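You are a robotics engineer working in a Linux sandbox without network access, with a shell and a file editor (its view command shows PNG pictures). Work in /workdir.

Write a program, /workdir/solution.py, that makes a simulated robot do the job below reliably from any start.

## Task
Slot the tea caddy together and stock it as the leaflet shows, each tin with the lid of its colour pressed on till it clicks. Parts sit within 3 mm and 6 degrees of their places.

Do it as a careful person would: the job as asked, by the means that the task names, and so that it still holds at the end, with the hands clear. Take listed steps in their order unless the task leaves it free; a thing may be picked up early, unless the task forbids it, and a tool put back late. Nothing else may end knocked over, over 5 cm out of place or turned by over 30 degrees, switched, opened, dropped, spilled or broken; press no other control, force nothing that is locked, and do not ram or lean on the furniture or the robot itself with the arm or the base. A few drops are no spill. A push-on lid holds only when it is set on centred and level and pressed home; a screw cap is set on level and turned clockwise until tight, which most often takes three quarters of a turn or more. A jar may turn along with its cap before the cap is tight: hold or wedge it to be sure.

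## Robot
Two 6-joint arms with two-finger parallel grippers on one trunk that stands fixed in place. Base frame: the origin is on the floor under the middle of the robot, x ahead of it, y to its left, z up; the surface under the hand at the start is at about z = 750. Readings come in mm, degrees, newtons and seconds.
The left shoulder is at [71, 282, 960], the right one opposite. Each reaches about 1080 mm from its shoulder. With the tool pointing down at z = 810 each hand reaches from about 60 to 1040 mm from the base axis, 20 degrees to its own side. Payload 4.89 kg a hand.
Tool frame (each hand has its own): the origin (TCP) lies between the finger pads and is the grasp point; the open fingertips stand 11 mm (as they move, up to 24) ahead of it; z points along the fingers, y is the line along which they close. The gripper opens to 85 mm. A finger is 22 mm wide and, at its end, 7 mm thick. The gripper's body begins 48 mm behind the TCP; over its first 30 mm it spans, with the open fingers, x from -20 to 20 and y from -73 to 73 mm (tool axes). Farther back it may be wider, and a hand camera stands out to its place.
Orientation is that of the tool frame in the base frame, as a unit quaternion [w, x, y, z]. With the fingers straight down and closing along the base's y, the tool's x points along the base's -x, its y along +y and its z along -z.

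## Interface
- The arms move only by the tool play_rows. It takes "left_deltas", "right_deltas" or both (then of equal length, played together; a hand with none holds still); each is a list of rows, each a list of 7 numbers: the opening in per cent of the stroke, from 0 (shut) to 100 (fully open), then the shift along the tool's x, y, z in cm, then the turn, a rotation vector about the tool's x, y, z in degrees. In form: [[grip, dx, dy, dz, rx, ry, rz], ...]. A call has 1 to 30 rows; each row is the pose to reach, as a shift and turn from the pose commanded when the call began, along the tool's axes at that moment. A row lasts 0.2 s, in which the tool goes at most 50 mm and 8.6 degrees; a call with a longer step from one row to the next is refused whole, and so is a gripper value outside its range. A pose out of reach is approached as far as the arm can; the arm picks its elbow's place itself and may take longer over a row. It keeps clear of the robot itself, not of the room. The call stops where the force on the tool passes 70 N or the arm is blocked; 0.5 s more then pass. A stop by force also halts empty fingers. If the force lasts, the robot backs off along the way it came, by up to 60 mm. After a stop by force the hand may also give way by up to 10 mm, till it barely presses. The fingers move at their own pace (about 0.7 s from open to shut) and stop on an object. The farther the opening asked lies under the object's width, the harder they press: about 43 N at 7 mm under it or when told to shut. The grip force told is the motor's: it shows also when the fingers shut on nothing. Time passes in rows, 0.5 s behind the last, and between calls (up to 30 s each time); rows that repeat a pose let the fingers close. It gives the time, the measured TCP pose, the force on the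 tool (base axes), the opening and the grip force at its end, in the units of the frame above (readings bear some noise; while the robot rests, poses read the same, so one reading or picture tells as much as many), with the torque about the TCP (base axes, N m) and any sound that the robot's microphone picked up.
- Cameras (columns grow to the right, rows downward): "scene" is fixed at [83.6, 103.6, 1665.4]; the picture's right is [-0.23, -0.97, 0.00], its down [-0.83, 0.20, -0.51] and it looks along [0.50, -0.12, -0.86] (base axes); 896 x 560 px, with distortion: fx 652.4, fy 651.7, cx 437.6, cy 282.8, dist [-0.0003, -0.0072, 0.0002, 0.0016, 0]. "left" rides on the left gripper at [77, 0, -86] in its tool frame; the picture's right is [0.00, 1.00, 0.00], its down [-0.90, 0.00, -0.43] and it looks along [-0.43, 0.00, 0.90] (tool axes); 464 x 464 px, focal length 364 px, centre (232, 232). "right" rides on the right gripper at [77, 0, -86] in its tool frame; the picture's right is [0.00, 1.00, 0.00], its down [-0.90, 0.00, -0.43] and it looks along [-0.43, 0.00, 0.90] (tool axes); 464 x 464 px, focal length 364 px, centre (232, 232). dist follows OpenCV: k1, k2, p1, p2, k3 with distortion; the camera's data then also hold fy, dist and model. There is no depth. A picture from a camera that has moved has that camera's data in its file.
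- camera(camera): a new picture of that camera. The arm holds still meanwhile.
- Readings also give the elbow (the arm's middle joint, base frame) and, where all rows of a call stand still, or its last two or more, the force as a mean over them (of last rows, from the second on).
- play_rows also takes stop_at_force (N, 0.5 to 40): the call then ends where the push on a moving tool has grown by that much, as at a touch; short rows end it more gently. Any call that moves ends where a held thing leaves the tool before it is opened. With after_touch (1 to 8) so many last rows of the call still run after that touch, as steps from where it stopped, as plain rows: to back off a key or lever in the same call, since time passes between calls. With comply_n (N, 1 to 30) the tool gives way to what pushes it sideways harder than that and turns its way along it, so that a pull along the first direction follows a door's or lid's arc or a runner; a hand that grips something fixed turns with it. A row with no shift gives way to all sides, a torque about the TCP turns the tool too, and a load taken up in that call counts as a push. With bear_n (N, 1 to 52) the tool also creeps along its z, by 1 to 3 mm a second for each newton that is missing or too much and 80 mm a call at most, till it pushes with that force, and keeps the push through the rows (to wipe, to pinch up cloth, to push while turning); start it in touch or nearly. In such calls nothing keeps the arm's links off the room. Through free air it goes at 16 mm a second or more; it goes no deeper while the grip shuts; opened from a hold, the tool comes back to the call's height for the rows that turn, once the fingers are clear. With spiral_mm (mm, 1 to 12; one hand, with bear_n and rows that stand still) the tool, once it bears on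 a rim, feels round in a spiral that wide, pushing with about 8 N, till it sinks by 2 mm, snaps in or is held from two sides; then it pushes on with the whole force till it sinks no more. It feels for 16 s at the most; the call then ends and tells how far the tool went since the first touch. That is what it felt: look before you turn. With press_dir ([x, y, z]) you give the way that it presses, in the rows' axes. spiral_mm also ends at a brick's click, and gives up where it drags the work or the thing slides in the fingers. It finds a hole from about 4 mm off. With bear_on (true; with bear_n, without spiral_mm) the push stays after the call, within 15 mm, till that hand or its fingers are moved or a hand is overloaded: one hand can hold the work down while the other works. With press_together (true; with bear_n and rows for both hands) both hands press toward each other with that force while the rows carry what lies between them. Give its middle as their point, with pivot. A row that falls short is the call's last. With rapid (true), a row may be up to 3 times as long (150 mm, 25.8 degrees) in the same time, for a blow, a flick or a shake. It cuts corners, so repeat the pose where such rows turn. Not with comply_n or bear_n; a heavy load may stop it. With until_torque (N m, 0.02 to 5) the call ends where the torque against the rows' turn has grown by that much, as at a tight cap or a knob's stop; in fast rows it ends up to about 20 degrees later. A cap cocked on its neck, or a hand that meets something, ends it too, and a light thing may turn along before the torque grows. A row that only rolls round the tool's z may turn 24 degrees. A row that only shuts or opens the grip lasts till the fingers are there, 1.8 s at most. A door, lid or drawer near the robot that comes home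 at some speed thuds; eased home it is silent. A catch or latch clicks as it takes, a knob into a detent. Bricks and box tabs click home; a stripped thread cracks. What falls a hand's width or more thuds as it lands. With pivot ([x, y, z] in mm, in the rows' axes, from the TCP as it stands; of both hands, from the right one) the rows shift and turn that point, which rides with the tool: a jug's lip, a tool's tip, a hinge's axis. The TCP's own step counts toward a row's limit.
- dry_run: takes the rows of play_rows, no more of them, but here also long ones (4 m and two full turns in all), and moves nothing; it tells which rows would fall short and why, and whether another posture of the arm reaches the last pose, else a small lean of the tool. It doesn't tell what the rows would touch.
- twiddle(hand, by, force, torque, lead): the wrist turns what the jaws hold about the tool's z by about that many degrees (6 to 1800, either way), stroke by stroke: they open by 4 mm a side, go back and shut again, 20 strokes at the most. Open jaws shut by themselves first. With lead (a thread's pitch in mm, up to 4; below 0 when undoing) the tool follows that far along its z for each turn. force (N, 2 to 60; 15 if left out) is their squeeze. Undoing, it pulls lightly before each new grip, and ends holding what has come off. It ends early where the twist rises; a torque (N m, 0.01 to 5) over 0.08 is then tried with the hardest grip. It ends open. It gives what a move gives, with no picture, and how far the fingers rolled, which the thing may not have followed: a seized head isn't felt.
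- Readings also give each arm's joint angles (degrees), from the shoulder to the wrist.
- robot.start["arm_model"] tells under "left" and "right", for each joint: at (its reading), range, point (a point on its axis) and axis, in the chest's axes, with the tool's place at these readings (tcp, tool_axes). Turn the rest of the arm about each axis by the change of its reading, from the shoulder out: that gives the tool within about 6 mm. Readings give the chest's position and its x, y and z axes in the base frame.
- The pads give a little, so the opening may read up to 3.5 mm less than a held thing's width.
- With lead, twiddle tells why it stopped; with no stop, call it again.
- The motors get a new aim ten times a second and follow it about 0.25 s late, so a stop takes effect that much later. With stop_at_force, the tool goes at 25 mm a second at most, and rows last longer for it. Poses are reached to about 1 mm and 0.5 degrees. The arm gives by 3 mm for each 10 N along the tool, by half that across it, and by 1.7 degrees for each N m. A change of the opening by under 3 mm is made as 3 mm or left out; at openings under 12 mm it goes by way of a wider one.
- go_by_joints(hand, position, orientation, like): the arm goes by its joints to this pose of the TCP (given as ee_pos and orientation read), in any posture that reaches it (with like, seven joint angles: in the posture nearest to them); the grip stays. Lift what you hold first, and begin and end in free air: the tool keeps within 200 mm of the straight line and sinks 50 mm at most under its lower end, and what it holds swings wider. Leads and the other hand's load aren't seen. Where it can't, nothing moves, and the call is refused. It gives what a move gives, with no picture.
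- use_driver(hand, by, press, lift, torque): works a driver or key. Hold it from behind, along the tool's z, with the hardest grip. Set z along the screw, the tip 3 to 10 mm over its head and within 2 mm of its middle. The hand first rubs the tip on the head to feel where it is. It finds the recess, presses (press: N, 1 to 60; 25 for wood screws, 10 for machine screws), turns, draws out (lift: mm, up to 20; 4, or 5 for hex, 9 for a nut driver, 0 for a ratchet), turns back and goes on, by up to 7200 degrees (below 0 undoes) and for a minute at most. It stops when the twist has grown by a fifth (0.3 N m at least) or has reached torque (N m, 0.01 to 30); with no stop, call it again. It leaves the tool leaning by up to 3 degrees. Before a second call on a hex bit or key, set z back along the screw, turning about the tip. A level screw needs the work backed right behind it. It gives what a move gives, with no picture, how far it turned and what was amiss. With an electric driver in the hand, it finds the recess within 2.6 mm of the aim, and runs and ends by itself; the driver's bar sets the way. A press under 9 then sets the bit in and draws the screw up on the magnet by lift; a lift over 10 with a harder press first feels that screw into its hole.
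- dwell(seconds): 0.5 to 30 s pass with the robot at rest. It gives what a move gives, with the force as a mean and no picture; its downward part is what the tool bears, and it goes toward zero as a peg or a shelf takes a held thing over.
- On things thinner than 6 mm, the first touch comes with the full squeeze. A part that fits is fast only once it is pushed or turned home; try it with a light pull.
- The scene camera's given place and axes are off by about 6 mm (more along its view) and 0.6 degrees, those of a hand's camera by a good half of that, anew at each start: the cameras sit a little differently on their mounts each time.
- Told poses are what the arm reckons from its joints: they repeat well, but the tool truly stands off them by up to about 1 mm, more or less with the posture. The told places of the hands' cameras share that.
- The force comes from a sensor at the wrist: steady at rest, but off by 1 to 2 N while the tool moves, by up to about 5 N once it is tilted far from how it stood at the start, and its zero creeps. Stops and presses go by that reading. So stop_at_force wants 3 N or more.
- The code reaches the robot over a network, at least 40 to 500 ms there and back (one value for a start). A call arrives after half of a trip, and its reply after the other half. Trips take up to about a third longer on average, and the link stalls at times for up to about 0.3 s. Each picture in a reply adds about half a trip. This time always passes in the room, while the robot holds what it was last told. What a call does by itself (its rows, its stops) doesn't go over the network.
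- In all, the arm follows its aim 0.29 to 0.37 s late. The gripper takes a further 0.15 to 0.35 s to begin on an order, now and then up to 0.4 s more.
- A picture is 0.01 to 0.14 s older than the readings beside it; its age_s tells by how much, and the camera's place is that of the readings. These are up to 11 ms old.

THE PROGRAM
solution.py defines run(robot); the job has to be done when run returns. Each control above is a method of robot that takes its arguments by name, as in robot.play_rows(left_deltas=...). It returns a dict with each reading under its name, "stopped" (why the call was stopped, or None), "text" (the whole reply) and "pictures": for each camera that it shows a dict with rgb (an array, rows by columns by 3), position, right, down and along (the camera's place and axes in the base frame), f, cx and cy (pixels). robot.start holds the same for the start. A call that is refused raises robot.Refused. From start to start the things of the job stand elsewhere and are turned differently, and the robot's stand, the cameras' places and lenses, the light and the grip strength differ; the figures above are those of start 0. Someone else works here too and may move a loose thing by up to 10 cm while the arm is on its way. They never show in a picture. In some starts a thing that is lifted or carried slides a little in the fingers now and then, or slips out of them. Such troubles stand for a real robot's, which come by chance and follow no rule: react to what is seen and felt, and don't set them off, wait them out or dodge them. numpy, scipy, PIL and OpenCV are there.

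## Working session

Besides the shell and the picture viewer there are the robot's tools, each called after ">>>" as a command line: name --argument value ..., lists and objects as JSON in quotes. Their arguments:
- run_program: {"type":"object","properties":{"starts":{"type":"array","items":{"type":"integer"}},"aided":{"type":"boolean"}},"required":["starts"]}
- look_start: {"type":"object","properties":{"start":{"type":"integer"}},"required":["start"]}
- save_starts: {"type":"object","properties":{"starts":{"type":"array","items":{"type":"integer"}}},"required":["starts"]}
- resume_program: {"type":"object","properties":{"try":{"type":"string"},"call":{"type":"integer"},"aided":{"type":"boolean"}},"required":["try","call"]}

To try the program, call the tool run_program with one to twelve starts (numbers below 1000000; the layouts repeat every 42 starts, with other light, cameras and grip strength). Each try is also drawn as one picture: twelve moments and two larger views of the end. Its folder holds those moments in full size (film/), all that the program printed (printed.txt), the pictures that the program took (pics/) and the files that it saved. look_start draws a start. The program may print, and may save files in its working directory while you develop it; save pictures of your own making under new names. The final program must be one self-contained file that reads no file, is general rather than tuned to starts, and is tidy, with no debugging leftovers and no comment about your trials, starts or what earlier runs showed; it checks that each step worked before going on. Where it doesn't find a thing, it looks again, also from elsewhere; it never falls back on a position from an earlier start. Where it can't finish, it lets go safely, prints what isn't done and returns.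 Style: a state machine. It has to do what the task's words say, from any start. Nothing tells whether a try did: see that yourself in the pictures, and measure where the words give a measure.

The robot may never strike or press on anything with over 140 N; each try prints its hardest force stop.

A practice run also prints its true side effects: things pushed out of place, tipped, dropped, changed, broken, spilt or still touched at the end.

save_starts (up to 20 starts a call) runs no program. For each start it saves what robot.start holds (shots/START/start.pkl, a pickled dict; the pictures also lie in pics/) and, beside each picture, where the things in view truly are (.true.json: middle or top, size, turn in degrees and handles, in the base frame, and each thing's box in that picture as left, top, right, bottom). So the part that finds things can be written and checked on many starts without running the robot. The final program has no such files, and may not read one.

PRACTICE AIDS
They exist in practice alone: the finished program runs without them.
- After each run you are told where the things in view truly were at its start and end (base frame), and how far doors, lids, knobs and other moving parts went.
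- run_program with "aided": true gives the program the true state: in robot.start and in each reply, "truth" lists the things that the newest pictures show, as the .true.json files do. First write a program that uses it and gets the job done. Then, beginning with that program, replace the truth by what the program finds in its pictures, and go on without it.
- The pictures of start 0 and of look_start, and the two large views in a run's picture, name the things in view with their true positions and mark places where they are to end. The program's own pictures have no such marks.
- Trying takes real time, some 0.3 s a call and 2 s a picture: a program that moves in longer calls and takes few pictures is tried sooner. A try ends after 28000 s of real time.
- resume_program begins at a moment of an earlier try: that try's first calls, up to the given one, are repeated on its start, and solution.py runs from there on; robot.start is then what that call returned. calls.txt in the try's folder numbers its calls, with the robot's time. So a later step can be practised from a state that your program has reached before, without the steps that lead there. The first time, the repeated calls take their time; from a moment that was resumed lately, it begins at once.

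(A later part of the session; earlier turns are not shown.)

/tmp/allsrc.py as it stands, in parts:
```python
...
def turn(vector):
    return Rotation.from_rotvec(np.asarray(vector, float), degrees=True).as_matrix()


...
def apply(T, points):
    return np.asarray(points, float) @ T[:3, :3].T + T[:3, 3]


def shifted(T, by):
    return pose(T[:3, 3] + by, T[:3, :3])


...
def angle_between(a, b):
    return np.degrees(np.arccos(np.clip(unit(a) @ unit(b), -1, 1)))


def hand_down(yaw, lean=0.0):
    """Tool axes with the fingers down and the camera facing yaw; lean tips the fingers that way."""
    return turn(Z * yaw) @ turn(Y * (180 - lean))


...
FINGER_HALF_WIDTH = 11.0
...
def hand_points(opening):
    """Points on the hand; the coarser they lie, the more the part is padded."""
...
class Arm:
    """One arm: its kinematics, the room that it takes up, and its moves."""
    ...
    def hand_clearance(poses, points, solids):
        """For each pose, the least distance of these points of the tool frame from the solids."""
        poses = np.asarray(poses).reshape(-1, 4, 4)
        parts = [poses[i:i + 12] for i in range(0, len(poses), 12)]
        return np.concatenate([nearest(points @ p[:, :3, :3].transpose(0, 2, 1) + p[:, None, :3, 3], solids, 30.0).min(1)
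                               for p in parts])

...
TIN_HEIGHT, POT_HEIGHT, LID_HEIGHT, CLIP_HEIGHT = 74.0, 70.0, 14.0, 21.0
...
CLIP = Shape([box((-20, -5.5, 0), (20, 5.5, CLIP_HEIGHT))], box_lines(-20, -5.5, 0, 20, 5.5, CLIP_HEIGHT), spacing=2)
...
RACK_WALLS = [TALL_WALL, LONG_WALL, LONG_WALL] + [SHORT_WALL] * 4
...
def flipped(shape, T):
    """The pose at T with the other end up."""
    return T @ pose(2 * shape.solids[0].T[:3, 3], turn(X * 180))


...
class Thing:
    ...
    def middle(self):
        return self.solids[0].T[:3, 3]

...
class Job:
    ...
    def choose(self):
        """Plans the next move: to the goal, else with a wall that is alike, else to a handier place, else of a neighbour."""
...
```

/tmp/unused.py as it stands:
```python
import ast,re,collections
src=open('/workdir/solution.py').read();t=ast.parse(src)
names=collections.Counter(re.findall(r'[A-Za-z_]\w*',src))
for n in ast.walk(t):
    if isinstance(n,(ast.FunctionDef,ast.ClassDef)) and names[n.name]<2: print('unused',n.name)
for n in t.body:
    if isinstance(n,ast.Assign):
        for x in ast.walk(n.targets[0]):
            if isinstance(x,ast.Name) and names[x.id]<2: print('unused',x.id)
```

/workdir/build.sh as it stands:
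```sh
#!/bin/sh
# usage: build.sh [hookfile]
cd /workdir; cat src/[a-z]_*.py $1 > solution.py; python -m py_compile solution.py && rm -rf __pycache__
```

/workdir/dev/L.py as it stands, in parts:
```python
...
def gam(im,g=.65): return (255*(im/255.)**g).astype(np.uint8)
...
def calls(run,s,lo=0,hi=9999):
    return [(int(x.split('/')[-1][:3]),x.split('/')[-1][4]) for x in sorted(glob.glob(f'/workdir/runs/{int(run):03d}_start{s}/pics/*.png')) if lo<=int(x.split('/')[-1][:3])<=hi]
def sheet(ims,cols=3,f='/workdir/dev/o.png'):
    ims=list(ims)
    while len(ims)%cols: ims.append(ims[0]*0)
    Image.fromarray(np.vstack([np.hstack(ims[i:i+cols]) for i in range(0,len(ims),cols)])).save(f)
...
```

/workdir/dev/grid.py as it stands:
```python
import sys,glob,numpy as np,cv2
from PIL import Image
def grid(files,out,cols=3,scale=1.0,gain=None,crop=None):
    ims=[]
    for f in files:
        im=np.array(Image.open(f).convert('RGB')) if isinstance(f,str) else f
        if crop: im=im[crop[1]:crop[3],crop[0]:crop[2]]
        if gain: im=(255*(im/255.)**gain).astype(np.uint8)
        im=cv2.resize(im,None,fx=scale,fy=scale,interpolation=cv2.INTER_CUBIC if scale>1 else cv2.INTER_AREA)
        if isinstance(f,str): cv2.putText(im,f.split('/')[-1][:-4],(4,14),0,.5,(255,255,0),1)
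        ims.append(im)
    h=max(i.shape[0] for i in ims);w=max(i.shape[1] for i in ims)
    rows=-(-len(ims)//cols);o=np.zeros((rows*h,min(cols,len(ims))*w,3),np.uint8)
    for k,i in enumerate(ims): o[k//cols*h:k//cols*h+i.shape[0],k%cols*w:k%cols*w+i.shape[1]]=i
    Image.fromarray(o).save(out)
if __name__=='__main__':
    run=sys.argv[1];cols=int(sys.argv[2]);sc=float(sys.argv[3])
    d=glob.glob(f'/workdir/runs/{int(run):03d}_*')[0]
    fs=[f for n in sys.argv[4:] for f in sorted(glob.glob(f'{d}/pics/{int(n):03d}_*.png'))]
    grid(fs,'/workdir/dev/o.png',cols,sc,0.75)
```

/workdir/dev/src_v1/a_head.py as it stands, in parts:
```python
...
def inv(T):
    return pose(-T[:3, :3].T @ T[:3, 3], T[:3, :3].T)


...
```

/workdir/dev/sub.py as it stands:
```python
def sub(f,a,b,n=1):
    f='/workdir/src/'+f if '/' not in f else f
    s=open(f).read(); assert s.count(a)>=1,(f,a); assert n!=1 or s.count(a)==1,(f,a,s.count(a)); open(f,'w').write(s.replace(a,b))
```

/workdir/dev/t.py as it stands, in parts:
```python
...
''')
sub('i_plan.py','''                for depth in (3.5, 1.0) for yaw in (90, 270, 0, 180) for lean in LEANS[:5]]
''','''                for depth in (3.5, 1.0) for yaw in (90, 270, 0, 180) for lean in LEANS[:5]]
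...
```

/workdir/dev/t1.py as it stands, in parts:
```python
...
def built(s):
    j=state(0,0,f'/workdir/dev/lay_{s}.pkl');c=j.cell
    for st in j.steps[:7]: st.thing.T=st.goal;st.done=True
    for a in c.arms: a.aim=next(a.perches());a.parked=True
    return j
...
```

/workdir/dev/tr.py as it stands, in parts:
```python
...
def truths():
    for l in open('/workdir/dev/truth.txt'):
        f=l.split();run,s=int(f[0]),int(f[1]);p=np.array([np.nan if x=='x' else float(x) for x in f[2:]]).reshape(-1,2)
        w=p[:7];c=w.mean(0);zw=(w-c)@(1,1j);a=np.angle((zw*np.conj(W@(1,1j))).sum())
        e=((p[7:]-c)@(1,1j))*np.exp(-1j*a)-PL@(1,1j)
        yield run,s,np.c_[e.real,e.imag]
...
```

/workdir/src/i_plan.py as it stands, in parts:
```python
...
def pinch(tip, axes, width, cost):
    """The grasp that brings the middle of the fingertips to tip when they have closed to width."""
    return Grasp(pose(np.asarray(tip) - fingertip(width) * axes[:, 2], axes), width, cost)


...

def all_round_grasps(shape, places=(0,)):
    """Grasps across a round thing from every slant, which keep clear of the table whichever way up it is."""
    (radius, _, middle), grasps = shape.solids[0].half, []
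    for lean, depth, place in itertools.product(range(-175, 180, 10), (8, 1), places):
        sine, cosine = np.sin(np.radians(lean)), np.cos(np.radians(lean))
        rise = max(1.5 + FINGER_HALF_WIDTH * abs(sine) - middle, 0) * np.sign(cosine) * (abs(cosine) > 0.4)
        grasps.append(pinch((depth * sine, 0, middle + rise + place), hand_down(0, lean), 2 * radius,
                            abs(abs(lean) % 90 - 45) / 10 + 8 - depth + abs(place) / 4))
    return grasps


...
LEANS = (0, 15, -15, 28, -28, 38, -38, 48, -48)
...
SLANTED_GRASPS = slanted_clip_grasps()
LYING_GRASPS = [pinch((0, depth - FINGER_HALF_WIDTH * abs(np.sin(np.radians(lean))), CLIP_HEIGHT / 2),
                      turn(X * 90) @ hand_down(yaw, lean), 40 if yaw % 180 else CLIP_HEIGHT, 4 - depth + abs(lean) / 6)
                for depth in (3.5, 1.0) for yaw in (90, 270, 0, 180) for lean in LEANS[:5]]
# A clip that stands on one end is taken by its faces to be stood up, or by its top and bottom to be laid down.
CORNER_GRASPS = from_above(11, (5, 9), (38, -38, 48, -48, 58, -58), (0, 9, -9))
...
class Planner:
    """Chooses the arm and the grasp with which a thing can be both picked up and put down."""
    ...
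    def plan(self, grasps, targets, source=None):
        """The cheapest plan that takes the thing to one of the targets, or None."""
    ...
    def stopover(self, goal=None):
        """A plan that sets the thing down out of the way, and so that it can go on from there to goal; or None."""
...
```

```bash
cd /workdir/dev; cat > t2.py <<'E'
from sub import sub
sub('i_plan.py','''LYING_GRASPS = [pinch((0, depth - FINGER_HALF_WIDTH * abs(np.sin(np.radians(lean))), CLIP_HEIGHT / 2),
                      turn(X * 90) @ hand_down(yaw, lean), 40 if yaw % 180 else CLIP_HEIGHT, 4 - depth + abs(lean) / 6)
                for depth in (3.5, 1.0) for yaw in (90, 270, 0, 180) for lean in LEANS[:5]]
''','''LYING_GRASPS = lying_clip_grasps()
''')
sub('i_plan.py','''def all_round_grasps(''','''def lying_clip_grasps():
    """Grasps from above on a lying clip, by its ends or by its top and bottom; off its middle where it lies against something."""
    ways = [(lean, 0) for lean in LEANS[:5]] + list(itertools.product((0, 8, -8), (3.5, -3.5, 6.5, -6.5)))
    grasps = []
    for depth, yaw, (lean, aside) in itertools.product((3.5, 1.0), (90, 270, 0, 180), ways):
        tip = turn(X * 90) @ turn(Z * yaw) @ (aside, 0, depth - FINGER_HALF_WIDTH * abs(np.sin(np.radians(lean))))
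        grasps.append(pinch(tip + CLIP_HEIGHT / 2 * Z, turn(X * 90) @ hand_down(yaw, lean), 40 if yaw % 180 else CLIP_HEIGHT,
                            4 - depth + abs(lean) / 6 + abs(aside) / 2))
    return grasps


def all_round_grasps(''')
E
python t2.py; cat > t3.py <<'E'
from L import *
old=[pinch((0, depth - FINGER_HALF_WIDTH * abs(np.sin(np.radians(lean))), CLIP_HEIGHT / 2),turn(X * 90) @ hand_down(yaw, lean), 40 if yaw % 180 else CLIP_HEIGHT, 4 - depth + abs(lean) / 6) for depth in (3.5, 1.0) for yaw in (90, 270, 0, 180) for lean in LEANS[:5]]
print(old[0].tool,LYING_GRASPS[0].tool,[min(np.abs(g.tool-h.tool).max() for h in LYING_GRASPS).round(3) for g in old][:8],sep='\n')
E
python t3.py
```

```text
[[ -0.    -1.     0.    -0.  ]
 [ -0.     0.     1.   -19.15]
 [ -1.     0.    -0.    10.5 ]
 [  0.     0.     0.     1.  ]]
[[ -0.    -1.     0.    -0.  ]
 [ -0.     0.     1.   -26.15]
 [ -1.     0.    -0.    10.5 ]
 [  0.     0.     0.     1.  ]]
[np.float64(2.749), np.float64(0.79), np.float64(0.79), np.float64(0.98), np.float64(0.98), np.float64(2.749), np.float64(0.79), np.float64(0.79)]
```

```bash
cd /workdir/dev; cat > t2.py <<'E'
from sub import sub
sub('i_plan.py','''(aside, 0, depth - FINGER_HALF_WIDTH * abs(np.sin(np.radians(lean))))''','''(aside, 0, FINGER_HALF_WIDTH * abs(np.sin(np.radians(lean))) - depth)''')
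E
python t2.py; python t3.py | tail -1; cat > t4.py <<'E'
from t1 import *
s=int(sys.argv[1]);name={38:'brown name clip',40:'white name clip'}[s]
rng=np.random.default_rng(s)
for k in range(10):
    j=built(s);c=j.cell;t=next(p for p in c.parts if p.name==name);st=next(x for x in j.steps if x.thing is t)
    if k%5!=4: t.T=flipped(CLIP,t.T)
    if k: t.T=shifted(t.T,np.r_[rng.normal(0,.7,2),0])
    if k>4: t.T=shifted(t.T,c.base.T[:3,1]*rng.uniform(-30,90))
    t0=time.time();P=Planner(c,t);p=P.plan(P.kind.grasps,[st.aim]) or P.stopover(st.aim)
    msg='NONE'
    if p:
        tool=t.T@p.turn@p.grasp.tool;pts=hand_points(round(p.opening))
        msg=f"{p.arm.hand} cost {p.cost:.1f} open {p.opening} toolz {(inv(c.base.T)@tool)[:3,2]} gap {Arm.hand_clearance(tool,pts,P.room)[0]:.1f} target up {p.target[2,2]:.1f} at {apply(inv(c.base.T),p.target[:3,3])}"
    print(k,apply(inv(c.base.T),t.middle),(inv(c.base.T)@t.T)[0,2].round(),msg,round(time.time()-t0,1),flush=True)
E
(python t4.py 38 > /tmp/o38 & python t4.py 40 > /tmp/o40; wait); cat /tmp/o38 /tmp/o40
```

```text
[np.float64(0.0), np.float64(0.0), np.float64(0.0), np.float64(0.0), np.float64(0.0), np.float64(0.0), np.float64(0.0), np.float64(0.0)]
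0 [153.59  -5.55   5.4 ] -1.0 left cost 10.0 open 51.0 toolz [ 0.14 -0.01 -0.99] gap 3.2 target up 0.0 at [ 34.21 353.42   5.49] 4.6
1 [154.29  -4.81   5.4 ] -1.0 left cost 10.6 open 51.0 toolz [ 0.14 -0.01 -0.99] gap 2.5 target up 0.0 at [ 34.21 353.42   5.49] 5.6
2 [153.33  -4.97   5.4 ] -1.0 left cost 10.0 open 51.0 toolz [ 0.14 -0.01 -0.99] gap 3.5 target up 0.0 at [ 34.21 353.42   5.49] 4.5
3 [153.12  -4.54   5.4 ] -1.0 left cost 10.0 open 51.0 toolz [ 0.14 -0.01 -0.99] gap 3.4 target up 0.0 at [ 34.21 353.42   5.49] 4.4
4 [152.56  -5.61   5.4 ] 1.0 left cost 10.0 open 51.0 toolz [ 0.14 -0.01 -0.99] gap 3.1 target up 0.0 at [ 14.35 360.22   5.5 ] 5.3
5 [153.04  53.44   5.4 ] -1.0 NONE 7.3
6 [154.31  27.54   5.4 ] -1.0 NONE 6.3
7 [153.9   -9.56   5.4 ] -1.0 left cost 10.2 open 51.0 toolz [ 0.14 -0.01 -0.99] gap 2.6 target up 0.0 at [ 34.21 353.42   5.49] 5.4
8 [152.68  38.88   5.4 ] -1.0 NONE 6.3
9 [153.86 -19.77   5.4 ] 1.0 left cost 10.2 open 51.0 toolz [-0. -0. -1.] gap 3.6 target up 0.0 at [ 14.35 360.22   5.5 ] 5.9
0 [149.53 -49.77   5.58] -1.0 left cost 9.3 open 51.0 toolz [ 0.  0. -1.] gap 2.8 target up 0.0 at [216.01 258.32   5.87] 4.6
1 [149.5  -50.87   5.58] -1.0 left cost 9.2 open 51.0 toolz [ 0.  0. -1.] gap 2.8 target up 0.0 at [216.01 258.32   5.87] 5.0
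2 [148.78 -49.77   5.58] -1.0 left cost 8.8 open 51.0 toolz [ 0.  0. -1.] gap 3.5 target up 0.0 at [216.01 258.32   5.87] 3.7
3 [149.53 -50.79   5.58] -1.0 left cost 9.3 open 51.0 toolz [ 0.  0. -1.] gap 2.8 target up 0.0 at [216.01 258.32   5.87] 4.1
4 [148.65 -49.28   5.58] 1.0 left cost 9.0 open 51.0 toolz [ 0.  0. -1.] gap 3.7 target up 0.0 at [  3.46 353.08   5.77] 25.9
5 [149.42 -67.1    5.58] -1.0 left cost 9.2 open 51.0 toolz [ 0.  0. -1.] gap 2.9 target up 0.0 at [216.01 258.32   5.87] 4.0
6 [148.85 -75.23   5.58] -1.0 left cost 8.9 open 51.0 toolz [ 0.  0. -1.] gap 3.5 target up 0.0 at [216.01 258.32   5.87] 3.8
7 [149.71 -55.17   5.58] -1.0 left cost 9.4 open 51.0 toolz [ 0.  0. -1.] gap 2.6 target up 0.0 at [216.01 258.32   5.87] 4.8
8 [149.8  -59.1    5.58] -1.0 left cost 9.5 open 51.0 toolz [ 0.  0. -1.] gap 2.5 target up 0.0 at [216.01 258.32   5.87] 4.9
9 [148.87 -15.5    5.58] 1.0 left cost 9.1 open 51.0 toolz [ 0.  0. -1.] gap 3.4 target up 0.0 at [  3.46 353.08   5.77] 32.9
```

```bash
cd /workdir/dev; cat > t4.py <<'E'
from t1 import *
s=int(sys.argv[1]);name={38:'brown name clip',40:'white name clip'}[s]
for y in (10,30,50,68,90):
    j=built(s);c=j.cell;t=next(p for p in c.parts if p.name==name);st=next(x for x in j.steps if x.thing is t)
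    t.T=flipped(CLIP,t.T)
    t.T=shifted(t.T,c.base.T[:3,1]*(y-apply(inv(c.base.T),t.middle)[1]))
    t0=time.time();P=Planner(c,t,[p for p in c.parts if p.shape not in RACK_WALLS]);p=P.plan(P.kind.grasps,[st.aim]) or P.stopover(st.aim)
    msg='NONE'
    if p:
        tool=t.T@p.turn@p.grasp.tool;pts=hand_points(round(p.opening))
        msg=f"{p.arm.hand} cost {p.cost:.1f} open {p.opening} toolz {(inv(c.base.T)@tool)[:3,2]} gap {Arm.hand_clearance(tool,pts,P.room)[0]:.1f} target up {p.target[2,2]:.1f} at {apply(inv(c.base.T),p.target[:3,3])}"
    print(apply(inv(c.base.T),t.middle),(inv(c.base.T)@t.T)[0,2].round(),msg,round(time.time()-t0,1),flush=True)
E
(python t4.py 38 > /tmp/o38 & python t4.py 40 > /tmp/o40; wait); cat /tmp/o38 /tmp/o40
cat >> truth.txt <<'E'
49 273 519 21 472 70 424 119 377 168 399 46 448 94 497 141 427 167 473 118 520 67 377 118 353 94 424 71 399 46 472 21
49 274 616 -122 568 -74 520 -25 472 23 496 -98 544 -50 592 -1 522 23 569 -26 617 -74 472 -25 448 -50 520 -74 495 -97 569 -121
49 32 576 131 529 180 481 229 434 277 456 157 505 204 554 252 483 276 530 227 577 179 432 229 409 205 481 180 456 157 528 132
49 33 551 25 500 70 448 114 397 159 430 40 474 92 518 143 444 161 496 116 548 74 401 111 377 84 452 64 429 40 504 22
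49 34 612 -35 562 12 513 59 464 106 491 -14 538 35 585 84 513 107 563 59 611 12 464 58 442 33 515 10 492 -15 563 -38
49 35 631 -118 584 -70 536 -21 489 28 511 -93 560 -46 609 2 537 27 585 -22 632 -72 488 -20 464 -44 535 -69 511 -93 583 -119
49 36 597 137 548 184 500 232 451 279 477 159 524 208 572 257 499 280 548 232 597 184 452 231 428 206 500 183 476 160 550 136
49 37 654 67 608 117 561 167 515 217 534 95 584 141 634 188 564 216 610 165 657 115 513 168 488 145 559 118 535 95 606 69
49 39 631 36 580 82 530 127 479 173 510 54 555 104 601 155 527 175 578 129 629 84 482 124 459 99 532 78 509 54 583 34
49 41 640 -1 591 47 543 94 494 142 519 22 566 70 614 119 544 143 591 93 639 47 494 93 471 70 543 45 520 21 592 -3
E
cat > t5.py <<'E'
from tr import *
for r,s,e in truths():
    if r>=int(sys.argv[1]): print(r,s,np.hypot(*e.T).round(1),np.nanmax(np.hypot(*e.T)).round(1), e[np.nanargmax(np.hypot(*e.T))].round(1))
E
python t5.py 49
```

```text
[153.59  10.     5.4 ] -1.0 left cost 8.8 open 51.0 toolz [-0. -0. -1.] gap 3.6 target up 0.0 at [ 34.21 353.42   5.49] 3.1
[153.59  30.     5.4 ] -1.0 left cost 8.5 open 51.0 toolz [-0. -0. -1.] gap 3.7 target up 0.0 at [ 34.21 353.42   5.49] 3.2
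[153.59  50.     5.4 ] -1.0 left cost 10.4 open 51.0 toolz [-0.26  0.02 -0.97] gap 3.0 target up 0.0 at [ 34.21 353.42   5.49] 4.0
[153.59  68.     5.4 ] -1.0 left cost 10.0 open 51.0 toolz [-0.26  0.02 -0.97] gap 3.6 target up 0.0 at [ 34.21 353.42   5.49] 3.2
[153.59  90.     5.4 ] -1.0 left cost 9.6 open 51.0 toolz [-0. -0. -1.] gap 2.9 target up 0.0 at [ 34.21 353.42   5.49] 3.7
[149.53  10.     5.58] -1.0 left cost 9.3 open 51.0 toolz [ 0.  0. -1.] gap 2.8 target up 0.0 at [246.   228.32   5.87] 9.5
[149.53  30.     5.58] -1.0 left cost 9.3 open 51.0 toolz [ 0.  0. -1.] gap 2.8 target up 0.0 at [246.   228.32   5.87] 8.4
[149.53  50.     5.58] -1.0 right cost 24.1 open 46.5 toolz [-0.57 -0.   -0.82] gap 0.8 target up 0.0 at [243.24  53.17  11.77] 5.7
[149.53  68.     5.58] -1.0 left cost 11.4 open 51.0 toolz [-0.14  0.   -0.99] gap 2.6 target up 0.0 at [230.97 132.88  11.81] 11.3
[149.53  90.     5.58] -1.0 right cost 24.9 open 46.5 toolz [-0.57 -0.   -0.82] gap 0.8 target up 0.0 at [243.24  53.17  11.77] 4.9
49 273 [1.9 0.6 1.9 1.5 2.1 0.7 0.9 1.3] 2.1 [ 2.  -0.4]
49 274 [2.  1.  1.  0.4 0.6 0.4 1.  1.3] 2.0 [1.1 1.7]
49 32 [1.3 1.2 0.3 1.3 0.7 0.7 0.3 0.2] 1.3 [-0.6 -1.1]
49 33 [1.3 1.6 0.9 0.8 1.4 2.1 0.7 0.8] 2.1 [ 1.6 -1.5]
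49 34 [0.9 1.9 1.  1.2 0.3 0.9 1.6 1.8] 1.9 [1.8 0.5]
49 35 [0.  0.7 1.5 0.4 0.2 0.6 0.3 1.1] 1.5 [ 1.2 -0.9]
49 36 [0.2 0.4 1.  0.3 0.7 0.8 1.  0.9] 1.0 [ 0.9 -0.4]
49 37 [1.7 0.8 1.5 0.4 0.3 0.7 0.7 0.4] 1.7 [-0.2  1.7]
49 39 [0.4 0.7 0.6 0.7 0.4 1.2 0.6 0.4] 1.2 [ 0.5 -1.1]
49 41 [2.2 1.8 0.2 0.8 0.7 1.1 1.2 1.6] 2.2 [1. 2.]
```

```bash
cd /workdir/dev; cat > t4.py <<'E'
from t1 import *
s=int(sys.argv[1]);j=built(s);c=j.cell
for p in c.parts:
    if p.shape is CLIP and abs(p.T[2,2])<.5: p.T=flipped(CLIP,p.T)
for st in j.steps[7:]:
    j.step,j.thing=st,st.thing
    while not st.done and st.tries<12:
        t0=time.time();t=j.thing;nxt=j.choose()
        if nxt==j.pick:
            p=j.plan;print(t.name,t.middle.round(),p.arm.hand,'final' if j.final else 'STOPOVER',round(p.cost,1),p.opening,'lean',round(angle_between((t.T@p.grasp.tool)[:3,2],-Z)),round(time.time()-t0,1),flush=True)
            t.T=p.target;st.done=j.final;j.thing=st.thing
        else:
            print(t.name,nxt.__name__);nxt();print('  ->',j.thing.name)
E
(python t4.py 38 > /tmp/o38 2>&1 & python t4.py 40 > /tmp/o40 2>&1; wait); cat /tmp/o38; echo; cat /tmp/o40; head -c 600 ../runs/049_start35/calls.txt; grep -c . ../runs/049_start35/calls.txt
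```

```text
white name clip [ 636. -110.  760.] left final 5.4 22.0 lean 0 0.0
brown name clip [691.  28. 755.] left STOPOVER 10.0 51.0 lean 8 5.3
brown name clip [831. 386. 755.] left STOPOVER 7.7 51.0 lean 45 1.4
brown name clip [831. 386. 760.] left final 5.3 22.0 lean 0 0.0
blue name clip make_room
  -> brown pot
brown pot [ 806. -130.  791.] left STOPOVER 6.9 61.0 lean 15 0.1
blue name clip [ 903. -199.  760.] right final 20.8 22.0 lean 38 0.8
green tin [830. -31. 788.] left final 6.8 63.0 lean 15 0.1
red tin [941. -25. 788.] left final 10.7 63.0 lean 28 0.3
yellow tin [937. 191. 782.] left final 9.9 63.0 lean 28 0.4
green lid [747. -73. 763.] left final 6.4 65.6 lean 0 0.2
red lid [ 967. -116.  760.] right final 16.3 65.6 lean 34 0.7
yellow lid [ 755. -212.  762.] left final 11.1 65.6 lean 36 1.2
white pot [1057.  100.  785.] left final 12.9 61.0 lean 48 0.3
brown pot [831. 386. 785.] left final 5.3 61.0 lean 0 0.1
blue pot [769.  66. 791.] left final 5.3 61.0 lean 0 0.2

white name clip [580. -84. 755.] left STOPOVER 9.3 51.0 lean 0 4.3
white name clip [836.  92. 755.] left STOPOVER 9.0 51.0 lean 45 1.4
white name clip [762. 294. 760.] left final 5.3 22.0 lean 0 0.0
brown name clip [693. -61. 766.] left final 5.3 22.0 lean 0 0.0
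blue name clip make_room
  -> red tin
red tin [ 698. -158.  787.] left STOPOVER 4.0 63.0 lean 0 0.0
blue name clip [ 755. -184.  766.] right final 10.3 22.0 lean 0 0.4
green tin [ 761. -102.  787.] left final 6.4 63.0 lean 0 0.0
red tin [698. -46. 787.] left final 5.6 59.0 lean 0 0.1
yellow tin [965.  72. 781.] left final 10.3 63.0 lean 28 0.2
green lid [ 800. -264.  760.] left final 13.4 65.6 lean 31 0.7
red lid [818. -51. 762.] left final 10.8 65.6 lean 15 0.9
yellow lid [ 918. -173.  756.] right final 16.0 65.6 lean 28 1.1
white pot [ 611. -228.  787.] left final 4.3 61.0 lean 8 0.0
brown pot [995. -70. 784.] right final 16.2 61.0 lean 38 0.7
blue pot [761.  18. 790.] left final 5.4 61.0 lean 0 0.1
1 0.3 s camera
2 3.7 s play_rows
3 4.1 s camera
4 6.3 s play_rows
5 6.8 s camera
6 9.9 s play_rows
7 12.3 s play_rows
8 12.8 s camera
9 15.2 s play_rows
10 15.5 s camera
11 21.1 s play_rows
12 21.6 s camera
13 25.4 s play_rows
14 25.8 s camera
15 29.7 s play_rows
16 30.1 s camera
17 33.7 s play_rows
18 34.1 s camera
19 36.9 s play_rows
20 37.3 s camera
21 44.6 s play_rows
22 49.8 s play_rows
23 50.2 s camera
24 57.6 s play_rows
25 62.4 s play_rows
26 62.9 s camera
27 64.7 s play_rows
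28 65.0 s camera
29 72.3 s play_rows
30 78.4 s play_rows
31 78.8 s camera
32 81.7 s play_rows
33 82.0 s camera
679
```

View /workdir/runs/049_start35/film.png

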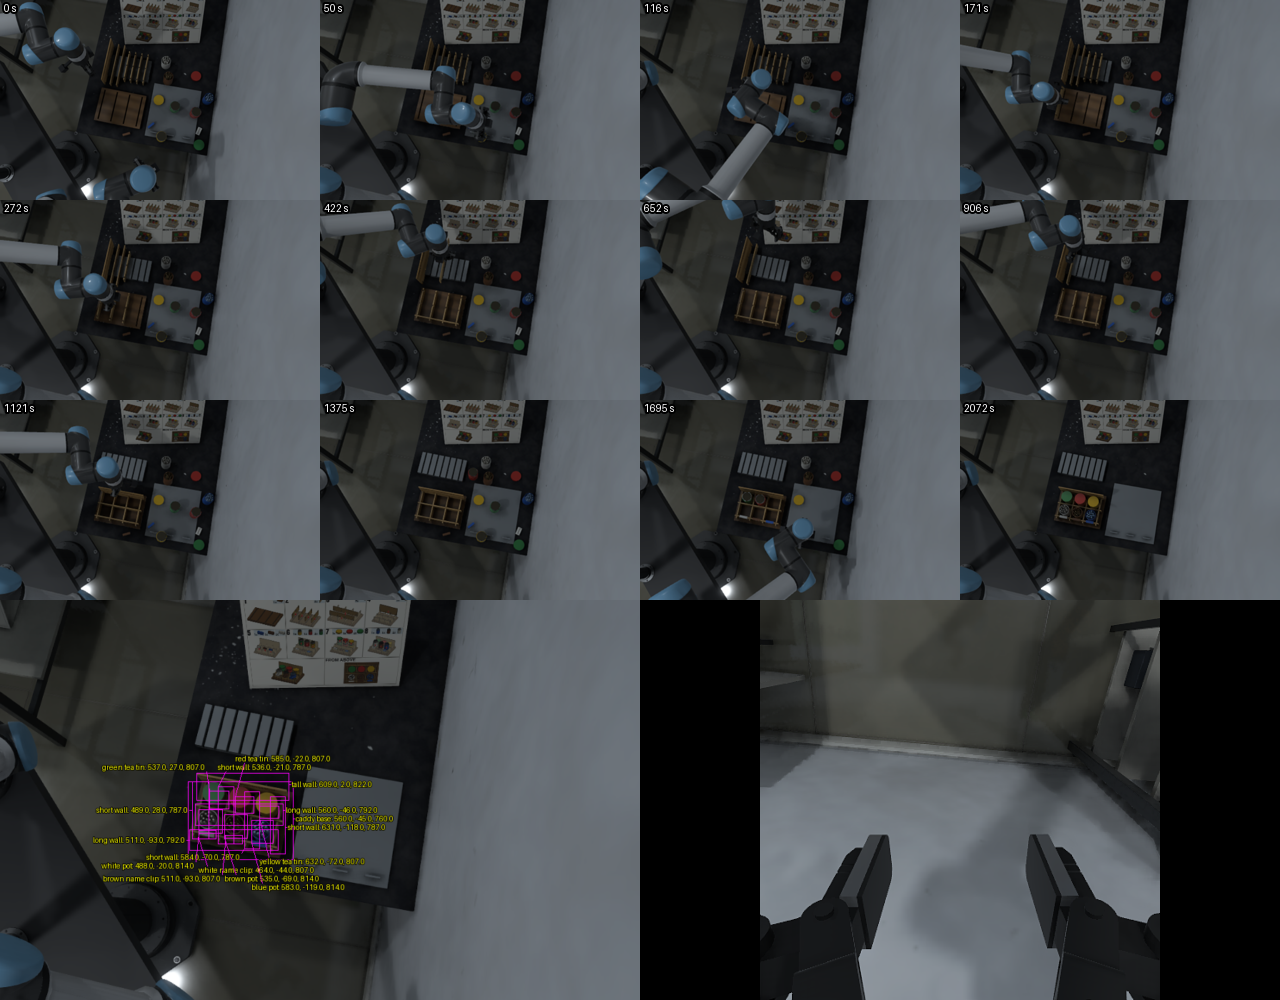

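```bash
cd /workdir/dev; cat > t4.py <<'E'
from L import *
f=sorted((x for x in glob.glob('/workdir/runs/049_start35/pics/*.png') if not x.split('/')[-1].startswith('000')),key=lambda x:int(x.split('/')[-1].split('_')[0]))
cl=[l.split() for l in open('/workdir/runs/049_start35/calls.txt')]
ts=[float(c[1]) for c in cl if c[3]=='camera']
sel=[(t,x) for t,x in zip(ts,f) if 400<t<1010]
print(len(ts),len(f),len(sel),[round(t) for t,_ in sel])
ims=[]
for t,x in sel[:40]:
    im=cv2.resize(gam(np.array(Image.open(x).convert('RGB')),.5),(190,190));cv2.putText(im,str(round(t)),(3,14),0,.5,(255,255,0));ims.append(im)
sheet(ims,8)
E
python t4.py
```

```text
179 179 48 [424, 472, 507, 512, 514, 517, 521, 531, 534, 537, 542, 558, 569, 582, 588, 606, 618, 630, 632, 646, 649, 652, 656, 676, 700, 729, 762, 765, 768, 782, 795, 799, 803, 816, 829, 841, 851, 878, 908, 938, 941, 952, 963, 986, 991, 993, 997, 1003]
```

View /workdir/dev/o.png

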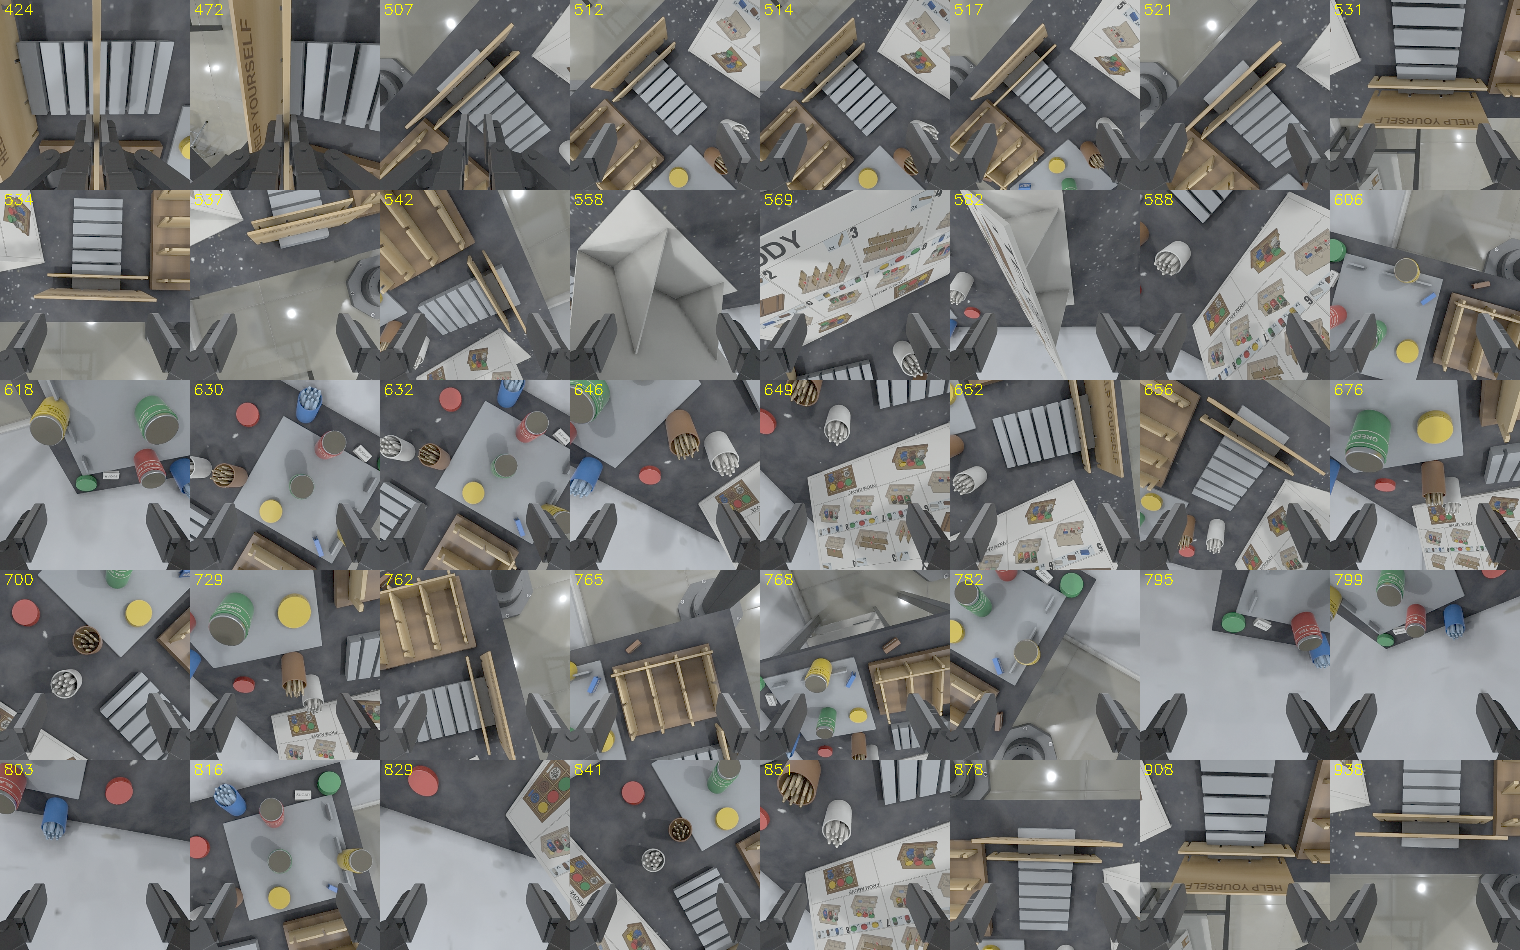

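```bash
cd /workdir; ./build.sh; awk 'length>130' solution.py | wc -l; python /tmp/unused.py; rm -rf dev/src_v13; cp -r src dev/src_v13
```

```text
0
unused run
```

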